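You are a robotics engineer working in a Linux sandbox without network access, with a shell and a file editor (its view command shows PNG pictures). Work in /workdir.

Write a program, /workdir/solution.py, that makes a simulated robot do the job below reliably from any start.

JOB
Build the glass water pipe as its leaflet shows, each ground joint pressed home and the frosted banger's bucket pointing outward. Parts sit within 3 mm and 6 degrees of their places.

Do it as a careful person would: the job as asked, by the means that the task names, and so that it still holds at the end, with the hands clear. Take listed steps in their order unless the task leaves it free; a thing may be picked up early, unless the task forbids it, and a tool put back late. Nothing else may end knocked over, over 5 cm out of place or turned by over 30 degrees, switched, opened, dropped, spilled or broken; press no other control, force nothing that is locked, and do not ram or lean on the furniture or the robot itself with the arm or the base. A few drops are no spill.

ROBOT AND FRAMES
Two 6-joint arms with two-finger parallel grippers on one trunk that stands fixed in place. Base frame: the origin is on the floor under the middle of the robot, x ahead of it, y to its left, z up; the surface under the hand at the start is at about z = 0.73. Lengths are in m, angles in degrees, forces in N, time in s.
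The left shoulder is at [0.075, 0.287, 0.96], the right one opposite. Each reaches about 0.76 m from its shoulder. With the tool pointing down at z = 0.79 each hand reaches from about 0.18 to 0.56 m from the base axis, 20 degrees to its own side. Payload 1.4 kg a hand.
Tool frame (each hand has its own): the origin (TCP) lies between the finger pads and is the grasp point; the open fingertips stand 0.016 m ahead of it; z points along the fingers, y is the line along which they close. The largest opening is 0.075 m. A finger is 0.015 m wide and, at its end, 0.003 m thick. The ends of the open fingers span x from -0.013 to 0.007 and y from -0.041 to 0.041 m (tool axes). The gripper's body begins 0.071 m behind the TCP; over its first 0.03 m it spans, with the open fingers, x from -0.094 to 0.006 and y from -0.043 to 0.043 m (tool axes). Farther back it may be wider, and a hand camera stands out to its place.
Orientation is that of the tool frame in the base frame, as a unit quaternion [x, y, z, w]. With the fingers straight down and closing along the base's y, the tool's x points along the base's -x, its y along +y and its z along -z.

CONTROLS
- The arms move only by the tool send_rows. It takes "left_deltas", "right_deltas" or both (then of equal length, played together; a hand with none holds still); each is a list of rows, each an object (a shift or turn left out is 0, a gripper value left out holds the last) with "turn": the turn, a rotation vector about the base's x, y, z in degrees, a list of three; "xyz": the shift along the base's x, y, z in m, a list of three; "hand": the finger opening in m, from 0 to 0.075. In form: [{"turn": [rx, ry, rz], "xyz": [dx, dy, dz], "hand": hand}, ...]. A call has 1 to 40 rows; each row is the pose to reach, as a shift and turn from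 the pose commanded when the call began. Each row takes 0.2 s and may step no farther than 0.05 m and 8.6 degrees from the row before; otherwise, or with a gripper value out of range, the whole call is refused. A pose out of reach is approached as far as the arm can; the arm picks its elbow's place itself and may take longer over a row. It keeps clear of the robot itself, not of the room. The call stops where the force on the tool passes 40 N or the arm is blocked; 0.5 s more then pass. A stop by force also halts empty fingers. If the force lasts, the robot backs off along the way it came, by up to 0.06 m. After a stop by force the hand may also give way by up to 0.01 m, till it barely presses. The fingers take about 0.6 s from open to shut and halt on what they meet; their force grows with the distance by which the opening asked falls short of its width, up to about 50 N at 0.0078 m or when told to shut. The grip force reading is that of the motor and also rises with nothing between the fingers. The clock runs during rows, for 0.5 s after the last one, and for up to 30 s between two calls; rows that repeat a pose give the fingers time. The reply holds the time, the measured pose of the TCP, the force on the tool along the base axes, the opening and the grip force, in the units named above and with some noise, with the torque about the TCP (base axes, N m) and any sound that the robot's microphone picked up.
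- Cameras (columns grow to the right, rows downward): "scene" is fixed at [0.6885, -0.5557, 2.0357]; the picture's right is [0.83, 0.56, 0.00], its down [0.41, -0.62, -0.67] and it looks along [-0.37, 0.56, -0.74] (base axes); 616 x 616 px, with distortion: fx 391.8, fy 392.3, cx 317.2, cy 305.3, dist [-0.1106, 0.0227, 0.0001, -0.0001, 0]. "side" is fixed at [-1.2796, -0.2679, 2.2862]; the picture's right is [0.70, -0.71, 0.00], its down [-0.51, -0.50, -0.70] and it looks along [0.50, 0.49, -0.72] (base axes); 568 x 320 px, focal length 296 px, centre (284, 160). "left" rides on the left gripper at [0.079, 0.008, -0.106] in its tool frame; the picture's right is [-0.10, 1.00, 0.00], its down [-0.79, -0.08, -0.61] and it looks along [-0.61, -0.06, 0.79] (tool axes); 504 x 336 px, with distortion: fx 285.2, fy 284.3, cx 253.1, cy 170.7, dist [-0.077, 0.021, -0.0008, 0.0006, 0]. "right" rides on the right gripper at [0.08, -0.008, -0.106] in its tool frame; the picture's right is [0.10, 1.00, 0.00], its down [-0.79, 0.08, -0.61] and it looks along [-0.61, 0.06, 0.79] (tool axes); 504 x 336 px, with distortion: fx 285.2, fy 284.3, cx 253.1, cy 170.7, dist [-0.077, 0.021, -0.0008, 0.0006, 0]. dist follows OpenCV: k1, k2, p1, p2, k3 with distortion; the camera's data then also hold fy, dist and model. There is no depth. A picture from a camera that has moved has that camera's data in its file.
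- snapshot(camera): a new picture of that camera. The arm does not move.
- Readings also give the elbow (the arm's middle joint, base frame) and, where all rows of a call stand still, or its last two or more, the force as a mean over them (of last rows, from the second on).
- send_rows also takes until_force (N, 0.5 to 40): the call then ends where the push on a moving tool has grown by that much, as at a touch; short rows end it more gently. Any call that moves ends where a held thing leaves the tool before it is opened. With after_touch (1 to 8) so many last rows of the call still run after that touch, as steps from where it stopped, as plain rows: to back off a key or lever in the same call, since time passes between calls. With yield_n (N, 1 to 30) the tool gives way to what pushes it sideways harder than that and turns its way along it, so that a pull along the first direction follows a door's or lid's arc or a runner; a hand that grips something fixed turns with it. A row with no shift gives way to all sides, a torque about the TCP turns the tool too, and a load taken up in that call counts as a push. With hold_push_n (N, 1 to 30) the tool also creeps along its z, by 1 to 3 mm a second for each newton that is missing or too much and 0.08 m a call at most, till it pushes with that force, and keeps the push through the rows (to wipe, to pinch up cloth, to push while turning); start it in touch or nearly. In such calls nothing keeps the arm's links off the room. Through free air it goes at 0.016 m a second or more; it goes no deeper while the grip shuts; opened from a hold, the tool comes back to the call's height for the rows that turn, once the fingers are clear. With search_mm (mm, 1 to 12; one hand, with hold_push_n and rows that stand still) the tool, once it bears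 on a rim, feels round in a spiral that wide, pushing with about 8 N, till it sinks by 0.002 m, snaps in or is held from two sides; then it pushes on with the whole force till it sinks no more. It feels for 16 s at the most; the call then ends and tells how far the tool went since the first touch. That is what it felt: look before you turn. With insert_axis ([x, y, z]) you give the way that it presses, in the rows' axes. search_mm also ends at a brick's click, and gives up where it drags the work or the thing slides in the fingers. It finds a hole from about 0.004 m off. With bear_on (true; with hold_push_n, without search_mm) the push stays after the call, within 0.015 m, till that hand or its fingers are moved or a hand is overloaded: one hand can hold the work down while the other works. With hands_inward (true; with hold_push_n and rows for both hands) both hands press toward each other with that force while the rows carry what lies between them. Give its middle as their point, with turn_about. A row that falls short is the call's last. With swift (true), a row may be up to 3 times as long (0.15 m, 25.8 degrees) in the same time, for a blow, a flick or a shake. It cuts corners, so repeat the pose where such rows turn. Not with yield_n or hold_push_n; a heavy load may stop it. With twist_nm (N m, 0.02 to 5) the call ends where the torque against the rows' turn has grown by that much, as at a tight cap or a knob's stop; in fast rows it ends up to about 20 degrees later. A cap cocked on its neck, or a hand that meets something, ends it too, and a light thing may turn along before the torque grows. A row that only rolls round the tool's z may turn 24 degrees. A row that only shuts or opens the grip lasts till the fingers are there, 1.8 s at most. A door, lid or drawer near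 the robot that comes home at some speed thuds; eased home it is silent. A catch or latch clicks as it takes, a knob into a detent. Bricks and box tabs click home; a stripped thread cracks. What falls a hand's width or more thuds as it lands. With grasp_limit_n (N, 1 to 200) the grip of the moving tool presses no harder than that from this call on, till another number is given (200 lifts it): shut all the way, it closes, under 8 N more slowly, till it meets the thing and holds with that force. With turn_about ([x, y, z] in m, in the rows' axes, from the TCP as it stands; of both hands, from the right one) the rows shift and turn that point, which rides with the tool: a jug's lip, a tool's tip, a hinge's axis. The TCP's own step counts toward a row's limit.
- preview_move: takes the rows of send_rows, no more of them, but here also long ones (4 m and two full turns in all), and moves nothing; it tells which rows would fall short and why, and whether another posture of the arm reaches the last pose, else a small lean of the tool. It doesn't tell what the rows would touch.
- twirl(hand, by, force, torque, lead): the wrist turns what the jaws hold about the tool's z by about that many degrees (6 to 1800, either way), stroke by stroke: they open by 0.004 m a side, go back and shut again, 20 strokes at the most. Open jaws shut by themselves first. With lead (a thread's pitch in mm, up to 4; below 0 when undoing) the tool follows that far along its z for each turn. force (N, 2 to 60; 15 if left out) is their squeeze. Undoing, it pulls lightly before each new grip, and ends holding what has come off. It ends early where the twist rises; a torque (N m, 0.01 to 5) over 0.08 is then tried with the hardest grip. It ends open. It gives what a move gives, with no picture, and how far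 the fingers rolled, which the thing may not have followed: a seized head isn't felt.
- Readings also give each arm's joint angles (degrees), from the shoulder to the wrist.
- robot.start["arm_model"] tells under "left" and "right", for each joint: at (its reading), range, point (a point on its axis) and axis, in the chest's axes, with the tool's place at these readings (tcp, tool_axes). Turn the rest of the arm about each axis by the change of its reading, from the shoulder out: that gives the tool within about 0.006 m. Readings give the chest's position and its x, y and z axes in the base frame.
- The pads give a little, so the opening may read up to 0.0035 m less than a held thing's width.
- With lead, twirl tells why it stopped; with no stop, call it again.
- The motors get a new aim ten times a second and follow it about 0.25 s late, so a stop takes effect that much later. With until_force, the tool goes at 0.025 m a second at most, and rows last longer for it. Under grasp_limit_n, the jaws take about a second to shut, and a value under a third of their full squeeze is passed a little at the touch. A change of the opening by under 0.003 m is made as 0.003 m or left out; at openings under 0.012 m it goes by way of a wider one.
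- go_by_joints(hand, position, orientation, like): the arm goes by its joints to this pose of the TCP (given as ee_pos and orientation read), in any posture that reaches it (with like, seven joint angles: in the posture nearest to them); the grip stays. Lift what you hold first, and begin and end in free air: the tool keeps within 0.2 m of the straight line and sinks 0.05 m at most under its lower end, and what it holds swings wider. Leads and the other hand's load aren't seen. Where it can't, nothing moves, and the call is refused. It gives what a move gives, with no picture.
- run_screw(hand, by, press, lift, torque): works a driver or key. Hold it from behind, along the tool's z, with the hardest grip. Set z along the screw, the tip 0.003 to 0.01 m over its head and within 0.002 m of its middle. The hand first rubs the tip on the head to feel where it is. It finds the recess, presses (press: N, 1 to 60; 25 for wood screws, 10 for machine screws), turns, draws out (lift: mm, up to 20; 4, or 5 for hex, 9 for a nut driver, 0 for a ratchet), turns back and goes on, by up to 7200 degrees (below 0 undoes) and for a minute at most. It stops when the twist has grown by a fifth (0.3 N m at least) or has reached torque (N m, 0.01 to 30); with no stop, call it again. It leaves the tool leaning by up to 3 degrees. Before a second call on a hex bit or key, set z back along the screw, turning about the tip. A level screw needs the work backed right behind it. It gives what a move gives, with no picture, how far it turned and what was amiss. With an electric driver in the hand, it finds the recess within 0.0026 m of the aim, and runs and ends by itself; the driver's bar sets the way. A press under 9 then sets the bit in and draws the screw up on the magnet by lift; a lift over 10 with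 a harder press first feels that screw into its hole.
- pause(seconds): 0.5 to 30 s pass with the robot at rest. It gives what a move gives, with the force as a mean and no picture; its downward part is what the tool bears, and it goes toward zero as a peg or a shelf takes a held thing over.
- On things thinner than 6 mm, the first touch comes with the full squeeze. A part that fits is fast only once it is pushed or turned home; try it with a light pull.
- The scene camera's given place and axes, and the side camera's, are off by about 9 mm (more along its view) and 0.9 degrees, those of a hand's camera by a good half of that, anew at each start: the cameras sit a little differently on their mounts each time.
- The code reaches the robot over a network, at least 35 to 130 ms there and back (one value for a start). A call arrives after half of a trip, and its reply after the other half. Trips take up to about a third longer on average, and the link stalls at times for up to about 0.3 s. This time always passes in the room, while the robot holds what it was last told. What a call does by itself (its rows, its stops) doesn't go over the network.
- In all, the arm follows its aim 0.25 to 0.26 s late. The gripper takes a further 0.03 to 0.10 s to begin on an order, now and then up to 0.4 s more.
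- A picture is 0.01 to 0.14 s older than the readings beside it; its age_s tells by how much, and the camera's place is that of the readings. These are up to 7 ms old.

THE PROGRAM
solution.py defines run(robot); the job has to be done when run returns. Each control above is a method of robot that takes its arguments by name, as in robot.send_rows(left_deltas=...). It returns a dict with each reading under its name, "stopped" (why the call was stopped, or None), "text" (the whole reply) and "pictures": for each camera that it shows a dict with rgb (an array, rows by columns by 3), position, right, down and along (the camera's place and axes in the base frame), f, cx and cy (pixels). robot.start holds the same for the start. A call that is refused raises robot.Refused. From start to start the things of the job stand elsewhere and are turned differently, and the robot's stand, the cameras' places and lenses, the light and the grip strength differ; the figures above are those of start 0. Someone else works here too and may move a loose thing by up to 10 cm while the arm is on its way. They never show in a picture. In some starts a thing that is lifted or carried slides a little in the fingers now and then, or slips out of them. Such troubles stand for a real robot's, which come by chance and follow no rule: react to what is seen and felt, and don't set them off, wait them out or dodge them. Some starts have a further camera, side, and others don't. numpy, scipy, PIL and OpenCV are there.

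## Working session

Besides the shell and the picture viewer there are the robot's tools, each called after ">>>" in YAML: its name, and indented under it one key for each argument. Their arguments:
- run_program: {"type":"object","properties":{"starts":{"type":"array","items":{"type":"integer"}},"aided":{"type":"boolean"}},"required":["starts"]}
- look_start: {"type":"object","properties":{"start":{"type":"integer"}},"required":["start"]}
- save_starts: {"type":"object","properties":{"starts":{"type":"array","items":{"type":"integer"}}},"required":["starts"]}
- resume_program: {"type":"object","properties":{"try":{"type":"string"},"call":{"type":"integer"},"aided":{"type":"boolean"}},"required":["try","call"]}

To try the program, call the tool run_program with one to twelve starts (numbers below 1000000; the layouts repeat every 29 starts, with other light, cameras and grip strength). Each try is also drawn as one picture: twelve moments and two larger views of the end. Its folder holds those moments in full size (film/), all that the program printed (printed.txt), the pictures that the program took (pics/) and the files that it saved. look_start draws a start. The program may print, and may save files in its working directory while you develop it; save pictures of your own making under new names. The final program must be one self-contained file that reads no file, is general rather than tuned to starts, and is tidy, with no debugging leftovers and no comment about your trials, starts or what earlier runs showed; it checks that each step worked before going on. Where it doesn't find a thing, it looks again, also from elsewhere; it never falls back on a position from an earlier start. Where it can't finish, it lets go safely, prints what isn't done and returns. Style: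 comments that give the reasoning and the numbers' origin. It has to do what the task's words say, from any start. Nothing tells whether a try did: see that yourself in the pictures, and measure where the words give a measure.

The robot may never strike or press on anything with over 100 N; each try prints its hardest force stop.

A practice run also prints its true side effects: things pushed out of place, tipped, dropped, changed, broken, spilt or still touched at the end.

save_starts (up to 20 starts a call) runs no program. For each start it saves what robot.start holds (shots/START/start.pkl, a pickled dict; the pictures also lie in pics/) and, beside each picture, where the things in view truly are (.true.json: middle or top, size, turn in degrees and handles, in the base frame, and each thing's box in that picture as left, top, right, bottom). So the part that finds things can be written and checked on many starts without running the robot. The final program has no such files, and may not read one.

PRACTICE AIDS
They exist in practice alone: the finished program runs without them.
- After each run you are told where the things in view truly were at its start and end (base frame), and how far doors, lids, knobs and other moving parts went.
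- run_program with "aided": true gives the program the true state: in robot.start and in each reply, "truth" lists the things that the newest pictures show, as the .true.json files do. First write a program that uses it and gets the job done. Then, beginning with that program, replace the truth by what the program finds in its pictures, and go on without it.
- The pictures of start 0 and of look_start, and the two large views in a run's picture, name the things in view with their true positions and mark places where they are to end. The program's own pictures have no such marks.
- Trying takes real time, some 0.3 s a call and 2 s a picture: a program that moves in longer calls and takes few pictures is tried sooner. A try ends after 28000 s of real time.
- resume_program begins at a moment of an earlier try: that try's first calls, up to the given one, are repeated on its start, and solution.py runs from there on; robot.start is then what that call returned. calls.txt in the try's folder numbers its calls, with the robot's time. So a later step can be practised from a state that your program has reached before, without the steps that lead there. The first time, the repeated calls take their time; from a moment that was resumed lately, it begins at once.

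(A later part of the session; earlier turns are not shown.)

```bash
cd /workdir && cat devtask.py devload.py show.py calls.py fromrun.py mk.sh; cat t_plan.py
```

```text
# ---- tracing (development only)
import traceback
LOG=[];CUR={'part':None,'robot':None}
def log(*a): r=CUR['robot'];LOG.append('%4d %6.1f '%(r.n,r.clock)+' '.join(str(x) for x in a))
def mm(v): return '['+' '.join('%.1f'%(x*1e3) for x in v)+']'
def nm(x): return getattr(x,'name',None)
def traced(cls,name,after=None,before=None):
    f=getattr(cls,name)
    def g(s,*a,**k):
        if before: before(s,*a,**k)
        t=time.process_time();r=f(s,*a,**k)
        if after:
            try: after(s,r,time.process_time()-t,*a,**k)
            except Exception: log(traceback.format_exc())
        return r
    setattr(cls,name,g)
class Abort(BaseException): pass
LIMIT=dict(pics=300,setbacks=6)
def t_pic(s,r,dt,arm):
    CUR['pics']=CUR.get('pics',0)+1
    if CUR['pics']>LIMIT['pics'] or CUR.get('setbacks',0)>LIMIT['setbacks']: raise Abort
    for t in getattr(CUR['robot'],'last_truth',[]): CUR['truth'].append(t)
def t_look(s,views,dt,*arms):
    w=s.world;p=CUR['part'];out='look %s %.1fs'%('+'.join(a.name[0] for a in arms),dt);T=CUR['truth'][::-1]
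    if p is not None and not p.lost and not w.base.lost:
        par=w.bodies[SEATS[p.name][0]];t=truth_of(p,T);out+=' ag %.2f'%w.agreement(views,p)
        ref=par if isinstance(p.parent,Arm) and length((p.pose-w.seat(p))[:2,3])<.02 or p.parent is par else p.parent if isinstance(p.parent,Body) else None
        if t:
            e=truth_misfit(p,t,p.pose);tr=ref and truth_of(ref,T)
            if tr: e[:3]-=truth_misfit(ref,tr,ref.pose)[:3]
            out+=' err%s%s tilt true %s est %.1f'%('/'+ref.name if tr else '',mm(e),t['tilt'],angle_between(p.pose[:3,2],UP)/DEG)
        if ref is par: out+=' left %s pag %.2f'%(mm((p.pose-w.seat(p))[:3,3]),w.agreement(views,par))
        if isinstance(p.parent,Arm): out+=' inhand %s'%mm(carry(p.local,p.middle))
    log('   ',out)
def t_install(s,p): CUR['part']=p;CUR['robot'].tag=p.name;log('=====',p.name,'on',nm(p.parent))
def t_move(s,m,dt,p):
    if m is None: return log('  plan none %.1fs'%dt)
    T=p.pose@m.grip;G=m.goal@m.grip;f=lambda T:'yaw %d pitch %d'%(heading(-T[:3,0]+T[:3,2])/DEG,angle_between(T[:3,2],-UP)/DEG*np.sign(-T[2,0]))
    log('  plan %.1fs'%dt,m.arm.name,'seat' if m.to_seat else 'table %s'%mm(m.goal[:3,3]),'merit %.2f'%m.merit,'grip',mm(m.grip[:3,3]),'w %.0f'%(m.width*1e3),'pick',f(T),'put',f(G))
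def t_play(s,r,dt,arm,aims,opening=None,**k):
    b=brief(s.reply)
    if b or not r or arm.name+'_mean force' in s.reply and len(aims)<14 and abs(s.force(arm)).max()>2.5 or k: log('      play',arm.name[0],len(aims),'F',np.round(s.force(arm),1),'op %.1f'%(arm.opening*1e3),b[:160])
def t_find(s,r,dt,b,*a,**k):
    t=r and truth_of(b,CUR['truth'][::-1]);log('  find',b.name,r,'%.1fs'%dt,mm(truth_misfit(b,t,b.pose)) if t else '')
traced(Hands,'picture',t_pic);traced(Eyes,'look',t_look,lambda s,*a:CUR.update(truth=[]));traced(Builder,'install',None,t_install);traced(Planner,'next_move',t_move);traced(Hands,'play',t_play);traced(Eyes,'find',t_find)
traced(Eyes,'confirm',lambda s,r,dt,b,v:(not r or dt>.15) and log('    confirm',b.name,r,'%.2f'%s.world.agreement(v,b)))
for _n in('survey','examine','take','set_down','enter','press_home','present','recover','aim_at','park','inspect'):
    traced(Builder,_n,(lambda n:lambda s,r,dt,*a,**k:n in('aim_at','examine','survey') and r is False and log('  ->',n,r))(_n),(lambda n:lambda s,*a,**k:n not in('aim_at','park') and log('  '+n,a and nm(a[0]) or ''))(_n))
traced(Hands,'settle',lambda s,r,dt,arm,pose,*a,**k:(r is False or length(between(arm.pose,pose)[0])>.003) and log('      settle',r,mm(between(arm.pose,pose)[0])))
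traced(Planner,'route',lambda s,r,dt,arm,*a,**k:(r is None or min(x.min() for _,x in r)<.004) and log('      route',arm.name,None if r is None else '%.1f'%(1e3*min(x.min() for _,x in r))))
_print=print
def print(*a): CUR['setbacks']=CUR.get('setbacks',0)+1;log('PRINT',*a);_print('%d'%CUR['robot'].n,*a)
def run(robot):
    robot=CUR['robot']=Spy(robot);t0=time.time()
    try:
        b=Builder(robot);robot.world=b.world;robot.hands=b.hands
        if 'dev_setup' in globals(): dev_setup(b,robot)
        try: b.build()
        except Abort: print('ABORT')
        left=[p.name for p in b.parts if p not in b.home]
        print('left',left,'clock %d'%robot.clock,'cpu %d'%time.process_time(),'real %d'%(time.time()-t0),'pics',sum(e['call']=='snapshot' for e in REC))
    except Exception: print(traceback.format_exc()[-700:])
    finally: robot.save();open('log.txt','w').write('\n'.join(LOG)+'\n')
import pickle,sys,glob,os,subprocess,time
_src=''.join(open(f).read() for f in sorted(glob.glob('/workdir/src/[0-9]*.py')))
open('/tmp/lib_%d.py'%os.getpid(),'w').write(_src)
exec(compile(_src,'/tmp/lib_%d.py'%os.getpid(),'exec'))
for _f in('devtruth.py','devrec.py'): exec(compile(open('/workdir/'+_f).read(),_f,'exec'))
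from mont import mont
def load(run):
    p=glob.glob('/workdir/runs/%03d_*/rec.pkl'%run)[0] if isinstance(run,int) else run if run.endswith('.pkl') else '/workdir/runs/%s/rec.pkl'%run
    return pickle.load(open(p,'rb'))
def pic(e):
    c,p=next(iter(e['pics'].items()));p=dict(p);p['rgb']=cv2.imdecode(np.frombuffer(p['rgb'],np.uint8),1);return c,p
def restore(w,st):
    for s,a in w.arms.items():
        d=st['arms'][s];a.errors=d['errors']*('version' in st);a.opening=d['opening'];a.set_read(d['read'])
    nodes={n.name:n for n in w.nodes}
    if st['bodies']['base'][1] is not None: w.bench=frame(st['bodies']['base'][1][:3,3])
    for b in w.bodies.values(): b.parent=b.local=None;b.missed=False
    for n,(p,l,*m) in st['bodies'].items():
        if n in w.bodies: b=w.bodies[n];b.parent=None if p is None else nodes[p];b.local=l;b.missed=bool(m and m[0])
PALETTE=np.array([(0,0,0),(200,200,200),(40,140,200),(90,60,60),(255,255,120),(0,0,255),(255,60,0),(0,160,0),(160,200,0),(200,0,130),(0,120,255),(0,255,255),(180,100,255),(120,120,120),(200,255,255)]+[(255,255,255)]*241,'u1')
def overlay(w,v,bodies=None,S=3,crop=None,spacing=3,flip=True,seg=False):
    im=cv2.resize(v.rgb[...,::-1],None,fx=S,fy=S,interpolation=cv2.INTER_CUBIC)
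    im=np.clip(im.astype('f')*200/np.percentile(im,90),0,255).astype('u1')
    if seg: im=cv2.resize((np.moveaxis(v.chances,0,2)@PALETTE[:15]).astype('u1'),im.shape[1::-1])
    P,u,n,l,o=w.outlines(v,bodies or [b for b in w.bodies.values() if not b.lost],spacing)
    if len(u):
        ok=v.edges(u,n,l,2)[1]>0
        for x,k in zip((u+.5)*S-.5,ok): cv2.circle(im,(int(x[0]*16),int(x[1]*16)),10,(0,255,255) if k else (255,0,255),-1,cv2.LINE_AA,4)
    if crop is not None:
        c,r=crop;c=np.clip((np.array(c)*S).astype(int),r*S,np.array(im.shape[1::-1])-r*S);im=im[c[1]-r*S:c[1]+r*S,c[0]-r*S:c[0]+r*S]
    return np.ascontiguousarray(im[::-1,::-1]) if flip else im
def shots(R): return [e for e in R['rec'] if e['call']=='snapshot']
class Bare(View):
    def __init__(s,arm,picture):
        global segment
        k=segment;segment=lambda rgb:np.zeros((15,1,1),"f")
        try: super().__init__(arm,picture)
        finally: segment=k
def view_of(w,e,cls=None):
    c,p=pic(e);return (cls or View)(w.arms[1 if c=='left' else -1],p)
def grid_rays(v,step=1):
    y,x=np.mgrid[0:336:step,0:504:step];return v.rays(v.arm.camera,np.c_[x.ravel(),y.ravel()].astype(float)),x.shape
"""show.py run part n1 n2 ... : crops (picture with outline after the fit, segmentation) of snapshots"""
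from devload import *
R=load(sys.argv[1] if '_' in sys.argv[1] else sys.argv[1]);w=World();p=w.bodies[sys.argv[2]];rec=R['rec'];ims=[];rad=int(os.environ.get('RAD',60));S=int(os.environ.get('S',3))
for n in map(int,sys.argv[3:]):
    i=n-1;e=rec[i];assert e['call']=='snapshot',e['call'];j=i
    while j<len(rec) and rec[j]['call']=='snapshot': j+=1
    restore(w,rec[j]['before'] if j<len(rec) else R['end']);v=view_of(w,e)
    t=next((t for x in rec[i:j]+rec[i::-1] for t in x['r'].get('truth') or [] if t['name']==TRUE_NAME.get(p.name,p.name)),None)
    c=v.project(v.arm.camera,p.centre if p.known and (t is None or 'diff' in p.name) else np.array(t['centre']))
    ims+=[overlay(w,v,S=S,crop=(c,rad),seg=g) for g in(0,1)]
mont(ims,int(os.environ.get('COLS',4)))
from devload import *
R=load(sys.argv[1]);a,b=int(sys.argv[2]),int(sys.argv[3]);w=World()
for e in R['rec']:
    if a<=e['n']<=b and e['call']!='snapshot':
        k=e['args'];side='left' if 'left_deltas' in k else 'right';rows=k.get(side+'_deltas',[]);r=e['r']
        sd=1 if side=='left' else -1;aim=forward(sd,e['aim'][side])[0]
        q=np.array(r[side+'_joint angles'])
        print(e['n'],side[0],len(rows),'last',np.round(np.array(rows[-1]['xyz'])*1e3,1),np.round(rows[-1]['turn'],1),'from',np.round(aim[:3,3]*1e3),'got',np.round(np.array(r[side+'_ee_pos'])*1e3,1),'q',q,brief(r)[:200])
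"""run with truth logged -> data/*.pkl (states after the fit; parts that disagree with the truth are put right or masked)"""
from devload import *
class Dark(View):
    def chance(s,look,pixels): return np.clip(sample(s.darkness,pixels),0,1) if look==BLACK else super().chance(look,pixels)
def offset(w,truth,p,skip=None):
    m=[(truth_misfit(b,t,b.pose)[:3],length(b.centre-p)) for b in w.bodies.values() if not b.lost and b is not skip and b.name not in('leaflet','bowl lid') and not isinstance(b.parent,Arm) for t in[truth_of(b,truth)] if t]
    m=[x for x in sorted(m,key=lambda x:x[1]) if length(x[0])<.007][:5]
    return np.median([x[0] for x in m],0) if len(m)>1 else None
def repair(w,b,t,off,views):
    c=np.array(t['centre'])-off;tilt=t['tilt']*DEG;mid=true_middle(b);parent=b.parent if b.known and b.parent and not b.parent.lost else None
    if not b.round: return False
    heads=np.arange(0,360,30 if t['tilt']<25 else 10)*DEG if t['tilt']>1 and t['tilt']<179 else [0.]
    poses=[frame(c-A@mid,A) for A in turn(np.outer(heads,UP))@turn((0,tilt,0))]
    W=[Window(w,v,b,c) for v in views];vals=[likeness(W,T) for T in poses];T=poses[int(np.argmax(vals))]
    if t['tilt']>2 and max(vals)<.3: return False
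    w.covariance[:]=0;w.put(b,parent,T,(.45,.45,.45,1.5,1.5,1.5) if t['tilt']<25 else (.45,.45,.45,3,3,3));w.fit(views,[b])
    if length(truth_misfit(b,t,b.pose)[:3]-off)>.0013 or abs(angle_between(b.pose[:3,2],UP)-tilt)>2.5*DEG: w.put(b,parent,T,0*LYING)
    return t['tilt']<=2 or w.agreement(views,b)>.45
def convert(run):
    R=load(run);SH=shots(R);rec=R['rec'];w=World();D=[];seen=[];why=dict(dup=0,ok=0,early=0,fixed=0,masked=0);i=0
    while i<len(rec):
        if rec[i]['call']!='snapshot': i+=1;continue
        j=i
        while j<len(rec) and rec[j]['call']=='snapshot': j+=1
        group=rec[i:j];i=j
        st=rec[j]['before'] if j<len(rec) else R['end'];restore(w,st);truth=[t for x in group for t in x['r']['truth']]
        if not all(b.known for b in(w.base,*w.racks.values(),w.bodies['leaflet'])): why['early']+=1;continue
        fresh=[]
        for e in group:
            side=1 if 'left' in e['pics'] else -1;cam=w.arms[side].camera
            key=(side,cam,tuple(None if b.parent is None else b.parent.name for b in w.bodies.values()),np.array([b.centre if isinstance(b.parent,Arm) else np.zeros(3) for b in w.bodies.values()]))
            far=.012 if e['tag']=='bowl lid' else .03
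            if any(s==side and p==key[2] and length((c-cam)[:3,3])<far and abs(c-cam)[:3,:3].max()<.1 and abs(h-key[3]).max()<far for s,c,p,h in seen): why['dup']+=1;continue
            seen.append(key);fresh.append(e)
        if not fresh: continue
        views=[view_of(w,e,Dark) for e in group];sp=[];unsure=[];bad=False
        for b in w.bodies.values():
            if b.name=='leaflet': continue
            near=[x['r']['truth'] for x in sorted(SH,key=lambda x:abs(x['n']-group[0]['n']))[:12]]
            ts=[t for t in truth if t['name']==TRUE_NAME.get(b.name,b.name)];live=bool(ts)
            if not ts and b.lost: ts=[t for x in near for t in x if t['name']==TRUE_NAME.get(b.name,b.name)]
            if 'diffuser' in b.name:
                o=w.bodies['first diffuser' if b.name[0]=='s' else 'second diffuser'];ts=[t for t in ts if not o.known or length(o.centre-t['centre'])>.012]
                if b.known: ts.sort(key=lambda t:length(b.centre-t['centre']))
            if not ts:
                if b.known and(b.lost or isinstance(b.parent,Arm)): unsure.append(b.name)
                continue
            t=ts[0];off=offset(w,truth,np.array(t['centre']),b)
            if off is None: off=np.zeros(3)
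            wrong=not b.known or length(truth_misfit(b,t,b.pose)[:3]-off)>(.0022 if b.name in SEATS else .004) or abs(angle_between(b.pose[:3,2],UP)/DEG-t['tilt'])>3.2
            if b.name not in SEATS: bad|=wrong;continue
            if wrong or b.name=='bowl lid' and b.parent is not w.racks[1]:
                keep=b.parent,b.local
                if live and repair(w,b,t,off,views): why['fixed']+=1;continue
                b.parent,b.local=keep
                if wrong:
                    why['masked']+=1;sp.append((np.array(t['centre'])-off,b.radius+.004))
                    if b.known and length(b.centre-t['centre'])>.03 and all(x.parent is not b for x in w.bodies.values()): b.parent=b.local=None
                    elif b.known: unsure.append(b.name)
        if bad: continue
        for b in w.bodies.values(): b.missed=False
        st=snapshot_state(w)
        for e,v in zip(group,views):
            if not any(e is x for x in fresh): continue
            why['ok']+=1;_,u,n,l,o=w.outlines(v,[b for b in w.bodies.values() if b.known and b.name not in unsure and b.name!='leaflet'])
            good=int((v.edges(u,n,l,2)[1]>0).sum()) if len(u) else 0
            D.append(dict(pics=e['pics'],state=st,good=good,tot=len(u),chi=0,truth=e['r']['truth'],loose=[],unsure=unsure,spheres=sp,n=e['n'],tag=e['tag'],least=.4))
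    pickle.dump(D,open('data/%s.pkl'%run,'wb'));print(run,why,'ag %.2f'%np.median([d['good']/(d['tot']+1) for d in D]),'unsure',sum(len(d['spheres'])>0 for d in D),flush=True)
if __name__=='__main__':
    for r in sys.argv[1:]: convert(os.path.basename(r))
#!/bin/bash
# development build: library + recorder + a script
cat src/[0-9]*.py devrec.py devtruth.py "$@" > solution.py; python3 -c "import ast;ast.parse(open('solution.py').read())"
"""t_plan.py seed trials [parts] : can the planner bring a dropped part to its seat? (ideal execution)"""
from devload import *
rng=np.random.default_rng(int(sys.argv[1]));w=World();P=Planner(w)
sts=[load(f)[0]['state'] for f in sorted(glob.glob('data/018_*.pkl'))[:5]]
def f(T): return '%d/%d'%(heading(-T[:3,0]+T[:3,2])/DEG,angle_between(T[:3,2],-UP)/DEG*np.sign(-T[2,0]))
def stable(p): return [r for k,r in enumerate(rest_poses(p)) if (P.steadiness(p,r)>(12 if abs(r[2,2])>.9 else 4)*DEG if p.round else k<6)]
def scene(n,rest):
    restore(w,sts[rng.integers(len(sts))]);p=w.bodies[n]
    for m in SEATS:
        b=w.bodies[m];w.put(b,w.racks[SLOTS[m][0]],w.racks[SLOTS[m][0]].pose@slot_pose(m),0*LYING)
    for m in SEATS:
        if m==n: break
        w.put(w.bodies[m],w.bodies[SEATS[m][0]],w.seat(w.bodies[m]),0*LYING)
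    a,b=p.centre,w.seat(p)[:3,3]
    while True:
        xy=(a+(b-a)*rng.random()*.6+rng.normal(size=3)*.06)*(1,1,0);on=any(clearance_from(RACK,r.pose,(xy+(TABLE_Z+.02)*UP)[None])[0]<=0 for r in w.racks.values())
        T=upright(xy+(TABLE_Z+on*RACK_TOP)*UP,rng.uniform(-3.14,3.14))@rest
        if xy[0]>w.bench[0,3]-.24 and min(clearance_from(b.solids,b.pose,carry(T,p.skin)+.0006*UP).min() for b in w.known_bodies() if b is not p)>.0003: break
    w.put(p,None,T,0*LYING);return p,on
if __name__=='__main__':
  for n in sys.argv[3:] or [n for n in SEATS if n!='second diffuser']:
    for rest in stable(w.bodies[n]):
        out='%s rest %d:'%(n,np.arccos(rest[2,2])/DEG);T=0
        for trial in range(int(sys.argv[2])):
            p,on=scene(n,rest);out+='  '+'TR'[on];gap=min(clearance_from(b.solids,b.pose,carry(p.pose,p.skin)).min() for b in w.known_bodies() if b is not p and not(on and b.solids is RACK))
            for k in range(4):
                t=time.process_time();m=P.next_move(p);T=max(T,time.process_time()-t)
                if m is None: out+=' NONE(gap %d, %.2f %.2f)'%(gap*1e3,*p.centre[:2]);break
                done=m.to_seat and(p.round or angle_between(m.goal[:3,1],w.base.pose[:3,1])<.1)
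                out+='>%s%.0f'%('S' if done else 'spun' if m.to_seat else '%d:'%(angle_between(m.goal[:3,2],UP)/DEG),m.merit)
                if done: break
                g=m.goal
                if .7<g[2,2]<.999 and p.round and any(abs(r[2,2]-g[2,2])<.01 for r in rest_poses(p))==False: g=frame(np.r_[g[:2,3],TABLE_Z])
                w.put(p,w.bodies[SEATS[n][0]] if m.to_seat else None,g,0*LYING)
        print(out,' (%.0fs)'%T,flush=True)
```

```bash
cd /workdir && cat labels.py | head -80; cat /tmp/fromrun.log; ls data | wc -l; du -sh lab data runs; df -h /workdir | tail -1
```

```text
from devload import *
def disk(r): return cv2.getStructuringElement(cv2.MORPH_ELLIPSE,(2*r+1,2*r+1))
def render(w,v,unsure=(),spheres=(),rough=()):
    """label picture; 255 = do not learn"""
    rays,shape=grid_rays(v);eye=v.arm.camera[:3,3];depth=np.full(len(rays),np.inf);lab=np.zeros(len(rays),'u1');ign=np.zeros(shape,bool)
    own=np.zeros(len(rays),bool);ro_=own.copy()
    for b in w.known_bodies():
        for s in b.solids:
            t=first_hit([s],b.pose,eye,rays);m=t<depth;depth[m]=t[m];lab[m]=s.look;own[m]=b.name in unsure;ro_[m]=b.name in rough
    def band(m,r,ri=None):
        m=m.reshape(shape).astype('u1');return (cv2.dilate(m,disk(r))>0)&~(cv2.erode(m,disk(ri or r))>0)
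    L=w.bodies['leaflet']
    if L.known: ign|=band(np.isfinite(first_hit(L.solids,L.pose,eye,rays)),5)&np.isin(lab,(PAPER,OTHER)).reshape(shape)
    if not w.bodies['leaflet'].known: ign|=((lab==OTHER)&(rays[:,0]>0)&(eye[0]+rays[:,0]*(TABLE_Z-eye[2])/np.minimum(rays[:,2],-1e-6)>w.base.pose[0,3]+.1)).reshape(shape)
    ign|=cv2.dilate(own.reshape(shape).astype('u1'),disk(8))>0
    if ro_.any(): ign|=band(ro_,int(np.clip(np.sqrt(ro_.sum())/16,1,5)))
    for c,r in spheres:
        d=np.array(c)-eye;ign|=((d@d-np.maximum(rays@d,0)**2<r*r)&(depth>length(d)-r)).reshape(shape)
    for groups,ro,ri in((w.arms[-v.arm.side].whole(),14,None),(v.arm.hand()[2:],8,45),(v.arm.hand()[:2],3,3)):
        t=np.min([first_hit(s,p,eye,rays) for s,p in groups],0);m=t<depth-.5*MM
        busy=cv2.dilate((lab!=OTHER).reshape(shape).astype('u1'),disk(2))>0
        if ri is None:
            f=np.min([first_hit(s,p,eye,rays) for s,p in groups[:2]],0)<depth-.5*MM
            ign|=((cv2.dilate((m&~f).reshape(shape).astype('u1'),disk(ro))>0)|band(f,5))&busy
        else: ign=ign&~(cv2.erode(m.reshape(shape).astype('u1'),disk(ri))>0)|band(m,ro,ri)&busy
        lab[m]=OTHER;depth[m]=t[m]
    lab=lab.reshape(shape);lab[ign]=255
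    return lab
def tint(rgb,lab):
    im=rgb[...,::-1].astype('f');im*=200/np.percentile(im,90);c=PALETTE[lab];e=(cv2.morphologyEx(lab,cv2.MORPH_GRADIENT,np.ones((2,2),'u1'))>0)
    o=np.where((lab==255)[...,None],im*.5+(100,0,100),np.where((lab>0)[...,None],im*.75+c*.25,im));o[e]=o[e]*.5+c[e]*.5
    return np.clip(o,0,255).astype('u1')[::-1,::-1]
ROUGH={'014_start1':('small ash catcher',),'015_start35':('small ash catcher',),'015_start44':('banger liner',)}
def do(f):
    w=World();D=load(f);run=os.path.basename(f)[:-4];n=0
    for g in glob.glob('lab/%s_*'%run): os.remove(g)
    for k,e in enumerate(D):
        if e['good']<40 or e['good']<e.get('least',.72)*e['tot'] or e['chi']>e.get('chimax',14): continue
        restore(w,e['state']);v=view_of(w,e,Bare);sp=list(e.get('spheres',[]))
        for name in e['loose']:
            if w.bodies[name].known: continue
            ts=[t for j in sorted(range(len(D)),key=lambda j:abs(j-k)) for t in D[j]['truth'] if t['name']==TRUE_NAME.get(name,name) and('diff' not in name or t['centre'][2]<.75)]
            b=w.bodies[name];sp.append((ts[0]['centre'],length(b.skin-b.middle).max()+.004))
        lab=render(w,v,e.get('unsure',()),sp,e.get('rough',ROUGH.get(run,())));n+=1
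        cv2.imwrite('lab/%s_%03d.png'%(run,k),np.dstack([v.rgb,lab]))
    print(run,n,len(D),flush=True)
if __name__=='__main__':
    for f in sys.argv[1:]: do(f)
019_start1105 {'dup': 54, 'ok': 119, 'early': 2, 'fixed': 21, 'masked': 0} ag 0.92 unsure 0
019_start1106 {'dup': 76, 'ok': 58, 'early': 2, 'fixed': 0, 'masked': 17} ag 0.91 unsure 18
40
1.1G	lab
1.1G	data
5.6G	runs
/dev/vda        252G   12G   70G  14% /
```

```bash
cd /workdir && awk '$1>=225 && $1<=420' runs/019_start1106/log.txt | cut -c1-210 | head -150
```

```text
 225  291.7     look l+r 0.3s ag 0.43 err/reclaim catcher[-2.1 1.2 2.0 3.4] tilt true 3 est 0.3 left [-1.6 2.2 29.3] pag 0.88 inhand [23.3 14.7 17.2]
 225  291.7     confirm frosted banger False 0.43
 230  295.0     look l+r 0.3s ag 0.42 err/reclaim catcher[-1.5 1.3 1.8 3.2] tilt true 4 est 0.2 left [-1.5 0.2 27.5] pag 0.87 inhand [23.4 14.7 17.2]
 230  295.0     confirm frosted banger False 0.42
 234  300.4       play r 6 F [3.  1.3 5.1] op 28.4 
 236  300.4     look l+r 0.3s ag 0.44 err/reclaim catcher[-1.7 1.5 1.8 3.1] tilt true 4 est 0.3 left [-0.2 -0.9 17.6] pag 0.89 inhand [23.5 14.6 17.1]
 236  300.4     confirm frosted banger False 0.44
 240  303.2     look l+r 0.3s ag 0.47 err/reclaim catcher[-1.8 1.3 2.2 3.2] tilt true 4 est 0.2 left [-1.2 -1.7 29.2] pag 0.88 inhand [23.5 14.6 17.0]
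 240  303.2     confirm frosted banger True 0.47
 243  306.6       settle True [1.1 0.5 4.1]
 245  306.6     look l+r 0.3s ag 0.46 err/reclaim catcher[-1.8 0.7 2.2 3.6] tilt true 4 est 0.5 left [-0.1 -2.4 24.0] pag 0.90 inhand [23.4 14.6 17.2]
 245  306.6     confirm frosted banger True 0.46
 250  309.9     look l+r 0.3s ag 0.41 err/reclaim catcher[-0.8 0.9 1.5 3.1] tilt true 4 est 0.5 left [1.0 2.8 31.1] pag 0.90 inhand [23.5 14.7 17.0]
 250  309.9     confirm frosted banger False 0.41
 254  314.9       play r 6 F [4.1 2.1 3.8] op 28.4 
 256  314.9     look l+r 0.3s ag 0.33 err/reclaim catcher[-1.3 1.4 2.2 3.1] tilt true 4 est 0.3 left [0.5 2.2 17.2] pag 0.84 inhand [23.4 14.7 17.2]
 256  314.9     confirm frosted banger False 0.33
 260  321.6   examine base
 262  324.2     look l 0.2s ag 0.00 err[-1.9 0.2 1.5 3.9] tilt true 1 est 3.1 inhand [23.4 14.7 17.2]
 264  329.6     look l 0.2s ag 0.00 err[-2.3 0.2 1.3 3.9] tilt true 1 est 3.1 inhand [23.4 14.7 17.2]
 264  329.6   present frosted banger
 264  329.6       route right -1.2
 267  336.8     look r 0.1s ag 0.52 err/reclaim catcher[-1.4 0.7 1.9 3.2] tilt true 4 est 0.4 left [-2.5 0.0 43.6] pag 0.83 inhand [23.8 14.7 16.7]
 267  336.8     confirm frosted banger True 0.52
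 268  340.8   enter frosted banger
 270  340.8     look l+r 0.3s ag 0.51 err/reclaim catcher[-1.6 0.7 1.9 3.2] tilt true 4 est 0.2 left [-2.2 -0.2 43.4] pag 0.91 inhand [23.8 14.6 16.9]
 270  340.8     confirm frosted banger True 0.51
 273  344.2       settle True [1.0 -0.8 3.2]
 275  344.2     look l+r 0.3s ag 0.47 err/reclaim catcher[-0.9 0.5 1.9 4.0] tilt true 4 est 0.7 left [-2.4 -0.0 25.4] pag 0.88 inhand [23.8 14.6 16.8]
 275  344.2     confirm frosted banger True 0.47
 279  349.5       play r 7 F [2.3 1.5 2.7] op 28.4 
 280  351.1       play r 5 F [2.6 1.3 4.8] op 28.4 
 282  351.1     look l+r 0.3s ag 0.39 err/reclaim catcher[-1.0 1.3 2.0 3.9] tilt true 4 est 0.6 left [-0.9 0.4 17.6] pag 0.90 inhand [23.9 14.6 16.7]
 282  351.1     confirm frosted banger False 0.39
 286  353.9     look l+r 0.3s ag 0.39 err/reclaim catcher[-1.3 1.0 2.1 3.9] tilt true 4 est 0.4 left [-0.6 0.6 34.3] pag 0.92 inhand [23.9 14.6 16.7]
 286  353.9     confirm frosted banger False 0.39
 291  357.3     look l+r 0.3s ag 0.41 err/reclaim catcher[-1.7 1.1 1.8 4.2] tilt true 4 est 0.6 left [2.0 0.2 29.5] pag 0.89 inhand [23.9 14.6 16.9]
 291  357.3     confirm frosted banger False 0.41
 295  362.3       play r 6 F [0.9 0.4 3.1] op 28.4 
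 296  363.9       play r 5 F [1.8 0.9 4.4] op 28.4 
 298  363.9     look l+r 0.3s ag 0.35 err/reclaim catcher[-1.2 0.2 2.7 3.8 4.0] tilt true 5 est 0.5 left [1.2 0.5 16.9] pag 0.90 inhand [24.0 14.6 16.7]
 298  363.9     confirm frosted banger False 0.35
 298  363.9   press_home frosted banger
 299  366.6       play r 6 F [2.2 0.3 6.1] op 28.4 
 300  369.2       play r 10 F [-0.8 -1.9  5.7] op 27.7 
 301  371.8       play r 10 F [ 1.6 -1.1  6.8] op 27.7 
 302  373.9       play r 8 F [ 3.6 -0.4  7.1] op 27.7 
 303  376.5   pressed frosted banger 17 3
 305  376.5     look l+r 0.3s ag 0.10 err/reclaim catcher[-9.8 5.3 15.0 30.6] tilt true 38 est 3.0 left [13.4 4.0 12.1] pag 0.89 inhand [24.0 14.6 16.7]
 305  376.5     confirm frosted banger False 0.10
 305  376.5 PRINT frosted banger: it does not go down into its socket
 305  376.5   recover frosted banger
 307  382.0   set_down frosted banger
 309  392.4     look r 0.2s ag 0.03 err[-10.1 5.2 15.5 33.6] tilt true 39 est 0.4 inhand [24.0 14.6 16.7]
 309  392.4     confirm frosted banger False 0.03
 311  394.0     look r 0.2s ag 0.05 err[-9.1 6.0 16.4 32.8] tilt true 38 est 0.4 inhand [24.0 14.6 16.7]
 311  394.0     confirm frosted banger False 0.05
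 317  404.1 ===== small ash catcher on left rack
 317  404.1   plan 1.9s left seat merit 4.94 grip [-0.0 0.0 77.0] w 25 pick yaw -8 pitch 15 put yaw -24 pitch 15
 317  404.1   take small ash catcher
 319  408.5     look l 0.1s ag 0.92 err/left rack[0.1 0.5 0.1] tilt true 0 est 0.2
 322  411.1     look l 0.1s ag 0.89 err/left rack[0.1 0.5 0.1] tilt true 0 est 0.2
 323  412.7       play l 2 F [-0.6  0.4  0.6] op 25.1 
 324  414.3   present small ash catcher
 326  417.6     look l 0.2s ag 0.74 err/long downstem[-1.6 1.1 0.3] tilt true 1 est 1.4 left [1.1 -1.8 36.4] pag 0.84 inhand [9.5 -0.4 37.0]
 327  421.8   enter small ash catcher
 329  421.8     look l+r 0.3s ag 0.53 err/long downstem[-1.4 1.2 0.6] tilt true 1 est 1.8 left [1.3 -2.0 35.8] pag 0.88 inhand [9.4 -0.5 37.3]
 329  421.8     confirm small ash catcher True 0.53
 334  425.1     look l+r 0.3s ag 0.63 err/long downstem[-2.0 0.3 1.7] tilt true 3 est 0.4 left [1.2 0.6 29.6] pag 0.89 inhand [9.3 -0.5 37.6]
 334  425.1     confirm small ash catcher True 0.63
 338  430.2       play l 6 F [ 3.9 -1.2  5.9] op 25.1 
 340  430.2     look l+r 0.3s ag 0.63 err/long downstem[-1.8 1.2 1.0] tilt true 3 est 0.3 left [-0.0 0.8 19.3] pag 0.74 inhand [9.4 -0.5 37.6]
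 340  430.2     confirm small ash catcher True 0.63
 344  433.0     look l+r 0.4s ag 0.63 err/long downstem[-1.3 1.0 1.4] tilt true 3 est 0.2 left [0.4 0.1 27.9] pag 0.88 inhand [9.4 -0.5 37.8]
 344  433.0     confirm small ash catcher True 0.63
 347  437.4       play l 6 F [ 2.6 -1.6  0.4] op 25.1 
 349  437.4     look l+r 0.4s ag 0.59 err/long downstem[-1.0 0.5 1.9] tilt true 3 est 0.3 left [1.7 -1.5 8.4] pag 0.73 inhand [9.3 -0.5 37.7]
 349  437.4     confirm small ash catcher True 0.59
 349  437.4   press_home small ash catcher
 350  439.9       play l 4 F [ 5.2 -2.6  0.7] op 25.1 
 351  441.4       play l 5 F [ 3.8 -1.4  2.6] op 25.1 
 352  442.8       play l 4 F [ 3.6 -1.5  4.5] op 25.1 
 353  445.2       play l 9 F [ 2.7 -1.1  7.3] op 25.1 
 354  447.6       play l 9 F [-0.2  0.3  8.7] op 25.1 
 355  450.0       play l 9 F [-3.1  2.  11.6] op 25.1 heard: snap
 356  452.2   pressed small ash catcher 16 4
 360  455.0     look l+r 0.3s ag 0.79 err/long downstem[-0.6 0.1 -0.6] tilt true 0 est 0.6 left [0.2 0.0 0.6] pag 0.80
 361  459.3 ===== frosted banger on None
 361  459.3   examine frosted banger
 363  462.0     look l 0.2s ag 0.01 err[-3.3 43.6 -14.6 78.3] tilt true 90 est 0.3
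 363  462.0     confirm frosted banger False 0.01
 363  462.0   find frosted banger False 0.9s 
 365  466.9     look l 0.1s
 365  466.9   find frosted banger True 2.3s [0.1 0.3 1.0 -0.3]
 365  466.9   plan 7.3s right table [338.5 -165.3 746.0] merit 2.24 grip [-10.6 -46.8 23.0] w 30 pick yaw -6 pitch 10 put yaw 117 pitch -13
 365  466.9   take frosted banger
 365  466.9       route right None
 368  484.5     look r 0.2s ag 0.34 err[0.0 0.3 1.1 -0.3] tilt true 90 est 90.3
 368  484.5     confirm frosted banger False 0.34
 368  484.5 PRINT frosted banger: it is not where it was
 368  484.5   recover frosted banger
 369  488.8 ===== frosted banger on None
 369  488.8   examine frosted banger
 371  491.5     look l 0.2s
 371  491.5   find frosted banger True 0.8s [-0.4 -0.2 0.1 -0.7]
 373  496.8     look l 0.2s ag 0.57 err[-0.5 -0.2 0.7 -0.3] tilt true 90 est 90.3
 373  496.8     confirm frosted banger True 0.57
 373  496.8   find frosted banger True 1.6s [0.5 -0.1 0.1 -7.9]
 373  496.8   plan 7.7s right table [310.7 -243.0 746.0] merit 2.28 grip [-5.3 -45.4 21.5] w 30 pick yaw 161 pitch -16 put yaw -68 pitch -8
 373  496.8   take frosted banger
 373  496.8       route right None
 376  515.0     look r 0.1s ag 0.12 err[0.5 -0.1 0.1 -7.9] tilt true 90 est 99.1
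 376  515.0     confirm frosted banger False 0.12
 376  515.0 PRINT frosted banger: it is not where it was
 376  515.0   recover frosted banger
 377  520.8 ===== frosted banger on None
 377  520.8   examine frosted banger
 379  523.5     look l 0.2s
 379  523.5   find frosted banger True 0.8s [0.3 -1.1 -0.7 0.0]
 381  529.8     look l 0.2s ag 0.53 err[-0.7 -0.4 0.8 -0.4] tilt true 90 est 90.4
 381  529.8     confirm frosted banger True 0.53
 381  529.8   find frosted banger True 1.7s [0.1 -0.3 0.3 -5.3]
 381  529.8   plan 7.4s right table [387.4 -125.4 746.0] merit 2.16 grip [-10.6 -46.8 25.0] w 30 pick yaw 163 pitch 12 put yaw -30 pitch 22
 381  529.8   take frosted banger
 381  529.8       route right None
 384  547.6     look r 0.1s ag 0.43 err[-0.4 -0.4 0.5 -5.1] tilt true 90 est 95.8
 384  547.6     confirm frosted banger False 0.43
 384  547.6 PRINT frosted banger: it is not where it was
 384  547.6   recover frosted banger
 385  553.3 ===== frosted banger on None
 385  553.3   examine frosted banger
 387  556.0     look l 0.2s
 387  556.0   find frosted banger True 0.9s [-0.4 -0.2 0.9 -0.8]
 389  561.3     look l 0.2s ag 0.52 err[-0.5 -0.4 0.7 -0.1] tilt true 90 est 90.1
 389  561.3     confirm frosted banger True 0.52
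 389  561.3   find frosted banger True 2.0s [0.0 -0.3 0.4 -7.9]
 389  561.3   plan 7.6s right table [315.2 -271.4 746.0] merit 2.16 grip [-5.6 -45.5 22.4] w 30 pick yaw -12 pitch 6 put yaw 98 pitch -5
 389  561.3   take frosted banger
 389  561.3       route right None
 392  578.2     look r 0.2s ag 0.25 err[0.0 -0.3 0.4 -7.9] tilt true 90 est 99.0
 392  578.2     confirm frosted banger False 0.25
 392  578.2 PRINT frosted banger: it is not where it was
 392  578.2   recover frosted banger
 393  582.8 ===== frosted banger on None
 393  582.8   examine frosted banger
 395  585.5     look l 0.2s
 395  585.5   find frosted banger True 0.8s [0.2 -0.9 -0.8 0.2]
 397  591.8     look l 0.2s ag 0.57 err[-0.4 0.0 0.6 0.1] tilt true 90 est 89.9
 397  591.8     confirm frosted banger True 0.57
 397  591.8   find frosted banger True 1.9s [-0.1 0.2 0.5 -10.1]
```

```bash
cd /workdir && RAD=70 S=2 COLS=6 python3 show.py 019_start1106 "frosted banger" 229 230 365 368 373 376 && cat /tmp/fromrun.log
```

```text
019_start1105 {'dup': 54, 'ok': 119, 'early': 2, 'fixed': 21, 'masked': 0} ag 0.92 unsure 0
019_start1106 {'dup': 76, 'ok': 58, 'early': 2, 'fixed': 0, 'masked': 17} ag 0.91 unsure 18
```

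View /tmp/a.png

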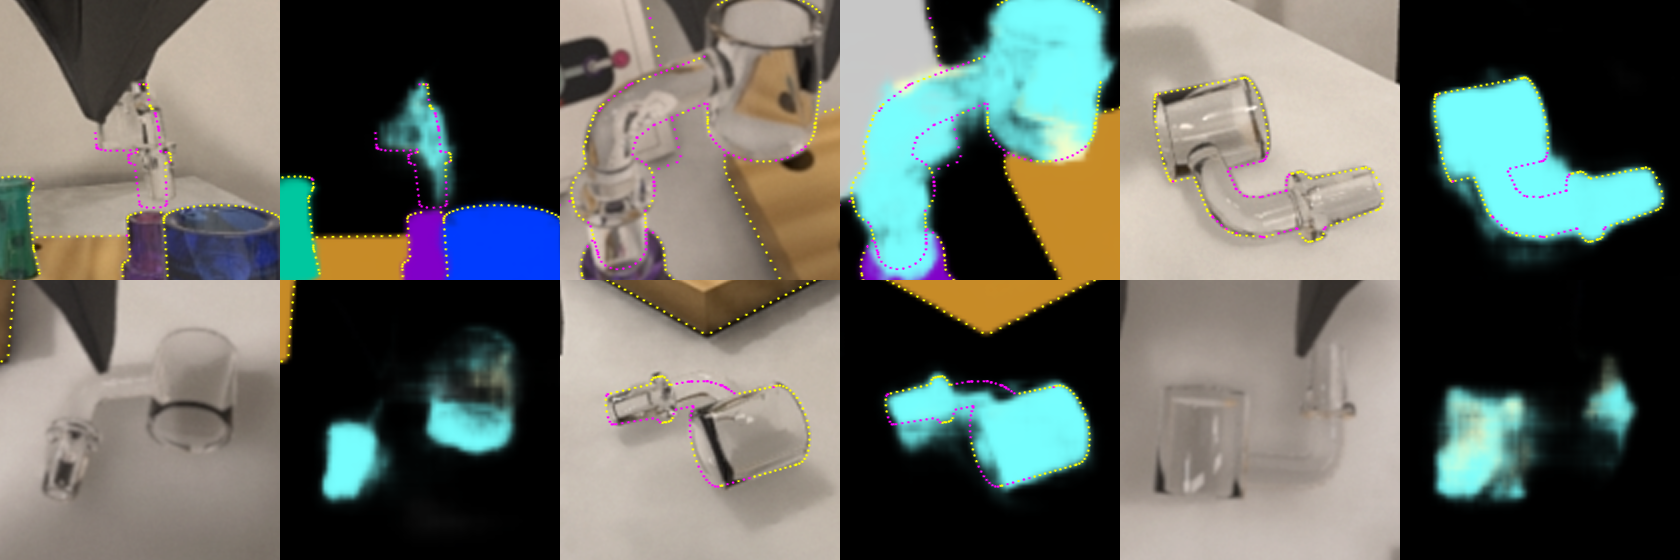

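```bash
cd /workdir && cat devtruth.py devrec.py train.py; cat /tmp/fromrun.log
```

```text
# ---- truth as a measurement (development only)
TRUE_NAME={'base':'pipe base','left rack':'first bamboo rack','right rack':'second bamboo rack','first diffuser':'honeycomb diffuser','second diffuser':'honeycomb diffuser','leaflet':'pipe leaflet'}
TRUE_MIDDLE={'base':(0,0,.0425),'left rack':(0,0,.0145),'right rack':(0,0,.0145),'frosted banger':(0,-.0245,.0275)}
def true_middle(b): return np.array(TRUE_MIDDLE.get(b.name,b.middle))
def truth_of(b,truth):
    ts=[t for t in truth or [] if t['name']==TRUE_NAME.get(b.name,b.name)]
    if ts and 'diffuser' in b.name:
        t=min(ts,key=lambda t:np.linalg.norm(t['centre']-b.centre));return t if np.linalg.norm(t['centre']-b.centre)<.12 else None
    return ts[0] if ts else None
def truth_misfit(b,t,pose):
    m=np.array(t['centre'])-carry(pose,true_middle(b))
    if t['tilt']<=1 and abs(sum(t['foot_top_z'])/2-t['centre'][2])<.0008: m[2]=(m[2]+sum(t['foot_top_z'])-2*carry(pose,true_middle(b))[2])/3
    if not b.round and t['tilt']<20: m=np.r_[m,wrapped((t['yaw']+90)*DEG-heading(-pose[:3,1])-np.pi/2)*.06]
    if t['tilt']>4: m=np.r_[m,(t['tilt']*DEG-angle_between(pose[:3,2],UP))*.05]
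    return m
def truth_update(w,bodies,truth,sigma=.45*MM,gate=None):
    for b in bodies:
        t=truth_of(b,truth) if b.known else None
        if t is None: continue
        pose=b.pose;m=truth_misfit(b,t,pose)
        J=np.array([(truth_misfit(b,t,pose@nudge(-e))-truth_misfit(b,t,pose@nudge(e)))/(2*e.max()) for e in np.diag([1e-3]*3+[.005]*3)]).T
        Hm=J@np.linalg.inv(adjoint(pose))@b.sensitivity(w.size)
        S=Hm@w.covariance@Hm.T+np.eye(len(m))*sigma**2;K=w.covariance@Hm.T@np.linalg.inv(S);d=K@m
        w.covariance=w.covariance-K@S@K.T
        for n in w.nodes: n.restore(n.save(),d[n.states])
# ---- development recorder (not part of the final program)
import pickle,time,zlib
REC=[]
def snapshot_state(world):
    return dict(version=2,arms={s:dict(errors=a.errors.copy(),read=a.read.copy(),opening=a.opening) for s,a in world.arms.items()},
        bodies={n:(None if b.parent is None else b.parent.name,None if b.local is None else b.local.copy(),b.missed) for n,b in world.bodies.items()})
class Spy:
    def __init__(s,robot): s._r=robot;s.start=robot.start;s.Refused=robot.Refused;s.truth={};s.see(robot.start);s.n=0;s.world=None;s.hands=None;s.tag='';s.clock=0
    def see(s,r):
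        if r.get('truth') is not None: s.last_truth=r['truth']
        for t in r.get('truth') or []:
            n=t['name']
            s.truth[n]=t
    def __getattr__(s,name):
        f=getattr(s._r,name)
        def g(**k):
            before=None if s.world is None else snapshot_state(s.world)
            r=f(**k);s.see(r);s.n+=1;s.clock=r.get('clock',s.clock)
            e=dict(n=s.n,call=name,args=k,tag=s.tag,before=before,r={a:b for a,b in r.items() if a not in('pictures',)})
            if r.get('pictures'): e['pics']={c:{a:(b if a!='rgb' else cv2.imencode('.png',b)[1].tobytes()) for a,b in p.items()} for c,p in r['pictures'].items()}
            if s.hands is not None: e['aim']={a.name:np.array(p) for a,p in s.hands.aim.items()}
            REC.append(e);return r
        return g
    def save(s):
        st={a:b for a,b in s.start.items() if a!='pictures'}
        pics={c:{a:(b if a!='rgb' else cv2.imencode('.png',b)[1].tobytes()) for a,b in p.items()} for c,p in s.start.get('pictures',{}).items() if c in('left','right')}
        pickle.dump(dict(start=st,pics=pics,rec=REC,end=None if s.world is None else snapshot_state(s.world)),open('rec.pkl','wb'))
def brief(r):
    keys=('stops so','clock','left_','right_','chest','head','left joints','right joints','hardest press')
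    return ' | '.join(l for l in r['text'].split('\n') if not l.startswith(keys))
import os;os.environ['OMP_NUM_THREADS']=os.environ['OPENBLAS_NUM_THREADS']='1'
import sys,glob,time,pickle,argparse,multiprocessing as mp
from unet import *
cv2.setNumThreads(1)
ap=argparse.ArgumentParser();ap.add_argument('out');ap.add_argument('--init');ap.add_argument('--minutes',type=float,default=30);ap.add_argument('--lr',type=float,default=.012)
ap.add_argument('--procs',type=int,default=1);ap.add_argument('--widths',default='16,24,32,32');ap.add_argument('--val',default='start41');ap.add_argument('--batch',type=int,default=8);ap.add_argument('--quant',type=float,default=0);ap.add_argument('--wd',type=float,default=.02)
A=ap.parse_args();S=160
files=sorted(glob.glob('lab/*.png'));val=[f for f in files if any(v in f for v in A.val.split(','))];files=[f for f in files if f not in val]
CW=np.array([1,1,1,1.5,3,2,2,2,2,2,3,2,3,3,2.5],F)
def index(f):
    im=cv2.imread(f,-1);l=im[::4,::4,3];out={}
    for c in range(1,15):
        yx=np.argwhere(l==c)
        if len(yx)>3: out[c]=(yx[np.random.default_rng(0).integers(len(yx),size=16)]*4).astype('i2'),len(yx)
    return white_of(im[...,:3]),out
cache='/tmp/train_index.pkl';C=pickle.load(open(cache,'rb')) if os.path.exists(cache) else {}
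for f in files:
    if (f,os.path.getmtime(f)) not in C: C[f,os.path.getmtime(f)]=index(f)
pickle.dump(C,open(cache,'wb'));IDX=[C[f,os.path.getmtime(f)] for f in files];M=files
byclass={c:np.array([k for k,(_,o) in enumerate(IDX) if c in o]) for c in range(1,15)}
bycum={c:np.cumsum([min(IDX[k][1][c][1],300)**.5 for k in ks]) for c,ks in byclass.items()}
PC=np.array([2.2,.6,.8,1,5,1,1.3,.7,.7,1,1.3,1.1,1.1,2.6,1.8]);PC/=PC.sum()
EYE=np.r_[np.eye(15,dtype=F),np.zeros((241,15),F)]
def targets(l):
    t=EYE[l[::2,::2]]+EYE[l[1::2,::2]];t+=EYE[l[::2,1::2]];t+=EYE[l[1::2,1::2]];t*=F(.25)
    bad=(l==255);h=np.ascontiguousarray(l[::2,::2]);k=np.ones((3,3),'u1');edge=cv2.dilate(np.where(h==255,0,h).astype('u1'),k)!=cv2.erode(h,k);edge&=h!=255
    w=cv2.dilate(t@CW,k)*(1+2*edge)*~(bad[::2,::2]|bad[1::2,::2]|bad[::2,1::2]|bad[1::2,1::2]);return t,w.astype(F)
def crop(rng,NOISE):
    c=rng.choice(15,p=PC)
    if c==0: k=rng.integers(len(M));ctr=rng.uniform((40,40),(464,296))
    else: k=byclass[c][np.searchsorted(bycum[c],rng.random()*bycum[c][-1])];ctr=IDX[k][1][c][0][rng.integers(16)][::-1]+rng.normal(size=2)*25
    ctr=np.clip(ctr,(55,55),(449,281));a=rng.normal()*.25 if rng.random()<.75 else rng.uniform(-3.2,3.2);sc=np.exp(rng.uniform(-.3,.25))
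    R=sc*np.array([[np.cos(a),-np.sin(a)],[np.sin(a),np.cos(a)]])*(rng.choice((-1,1)),1);T=np.c_[R,ctr-R@(S/2,S/2)];src=cv2.imread(M[k],-1)
    im=cv2.warpAffine(src,T,(S,S),flags=cv2.INTER_CUBIC|cv2.WARP_INVERSE_MAP,borderMode=cv2.BORDER_REPLICATE)[...,:3].astype(F)
    ll=cv2.warpAffine(np.ascontiguousarray(src[...,3]),T,(S,S),flags=cv2.INTER_NEAREST|cv2.WARP_INVERSE_MAP,borderValue=255)
    inside=cv2.warpAffine(np.ones((336,504),'u1'),T,(S,S),flags=cv2.INTER_NEAREST|cv2.WARP_INVERSE_MAP)
    r=rng.random()
    if r<.25: im=cv2.GaussianBlur(im,(0,0),rng.uniform(.4,.9))
    elif r<.45: im=im+F(rng.uniform(0,1))*(im-cv2.GaussianBlur(im,(0,0),1))
    sat=np.exp(rng.normal()*.1);C=(np.eye(3)*sat+(1-sat)/3)*np.exp(rng.normal(size=3)*.035+np.array([1,0,-1])*rng.normal()*.04)
    im=im@C.astype(F);o=rng.integers(256,size=2);im+=NOISE[o[0]:o[0]+S,o[1]:o[1]+S]*F(rng.random()**2*5)
    white=IDX[k][0]*np.exp(rng.normal()*.13);im=(np.maximum(im,0)/F(white))**F(np.exp(rng.normal()*.08))
    return prepare(im,1)*inside[...,None],*targets(ll)
def quantised(P,q):
    Q={}
    for k,v in P.items():
        st=q*np.sqrt((v**2).mean())*(.3 if k in('in','out','mix') else 1) if v.ndim==4 else 0;Q[k]=(np.round(v/st)*st).astype(F) if st else v
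    return Q
def gradient(P,rng,NOISE):
    net=Net(quantised(P,A.quant) if A.quant else P);L=0
    for _ in range(A.batch):
        x,t,w=crop(rng,NOISE);p=softmax(net.forward(x[None]))[0]
        L+=-((t*np.log(p+1e-7))@np.ones(15,F)*w).mean()/A.batch;p-=t;p*=(w/F(w.size))[...,None];net.backward(p[None])
    return net.G,L
def validate(P):
    I=np.zeros(15);U=np.zeros(15);L=0
    for f in val[::max(1,len(val)//40)]:
        im=cv2.imread(f,-1);p=infer(P,im[...,:3]);t,w=targets(im[...,3]);m=w>0;I+=np.minimum(p,t)[m].sum(0);U+=np.maximum(p,t)[m].sum(0)
    return ' '.join('%.0f'%x for x in 1000*I/(U+1e-9))
def polar(G):
    X=G/(np.linalg.norm(G)+1e-9);tr=X.shape[0]>X.shape[1];X=X.T if tr else X
    for _ in range(5): B=X@X.T;X=3.4445*X+(-4.775*B+2.0315*B@B)@X
    return X.T if tr else X
def worker(conn,seed):
    rng=np.random.default_rng(seed);N=noise(rng)
    while True: conn.send(gradient(conn.recv(),rng,N))
def noise(rng): return (rng.normal(size=(256+S,256+S,3))*.6+rng.normal(size=(256+S,256+S,1))*.8).astype(F)
rng=np.random.default_rng(int(time.time()));N=noise(rng);P=pickle.load(open(A.init,'rb')) if A.init else init(rng,tuple(map(int,A.widths.split(','))))
print('params',sum(v.size for v in P.values()),'pictures',len(files),len(val),flush=True);conns=[]
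for k in range(A.procs-1): a,b=mp.Pipe();mp.Process(target=worker,args=(b,rng.integers(1e9)),daemon=True).start();conns.append(a)
m={k:np.zeros_like(v) for k,v in P.items()};v2={k:np.zeros_like(v) for k,v in P.items()};t0=time.time();step=0;Ls=[];nxt=.02
while (u:=(time.time()-t0)/60/A.minutes)<1:
    for c in conns: c.send(P)
    G,L=gradient(P,rng,N)
    for c in conns:
        g,l=c.recv();L=(L+l)/2
        for k in G: G[k]+=g[k]
    step+=1;Ls.append(L);lr=A.lr*min(1,step/100)*min(1,(1-u)/.75+.01);nrm=np.sqrt(sum((g**2).sum() for g in G.values()));avg=nrm if step==1 else .98*avg+.02*min(nrm,2*avg)
    for k in P:
        g=G[k]*F(min(1,1.5*avg/nrm));m[k]=F(.9)*m[k]+F(.1)*g
        if g.ndim==4 and k!='out': P[k]*=F(1-lr*A.wd);P[k]-=(lr*polar((.9*m[k]+.1*g).reshape(-1,g.shape[-1])).reshape(g.shape)).astype(F)
        else: v2[k]=F(.99)*v2[k]+F(.01)*g*g;P[k]-=(lr*.2*m[k]/(np.sqrt(v2[k]/(1-.99**step))+1e-8)).astype(F)
    if u>nxt: nxt+=.1;print('%.2f'%u,step,'loss %.4f'%np.mean(Ls),validate(quantised(P,A.quant) if A.quant else P),flush=True);Ls=[];pickle.dump(P,open(A.out+'.part','wb'))
pickle.dump(P,open(A.out,'wb'));print('end',step,validate(quantised(P,A.quant) if A.quant else P))
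019_start1105 {'dup': 54, 'ok': 119, 'early': 2, 'fixed': 21, 'masked': 0} ag 0.92 unsure 0
019_start1106 {'dup': 76, 'ok': 58, 'early': 2, 'fixed': 0, 'masked': 17} ag 0.91 unsure 18
019_start1110 {'dup': 68, 'ok': 155, 'early': 4, 'fixed': 54, 'masked': 5} ag 0.86 unsure 6
019_start1111 {'dup': 83, 'ok': 134, 'early': 2, 'fixed': 39, 'masked': 7} ag 0.91 unsure 7
019_start1112 {'dup': 82, 'ok': 144, 'early': 2, 'fixed': 37, 'masked': 0} ag 0.90 unsure 0
```

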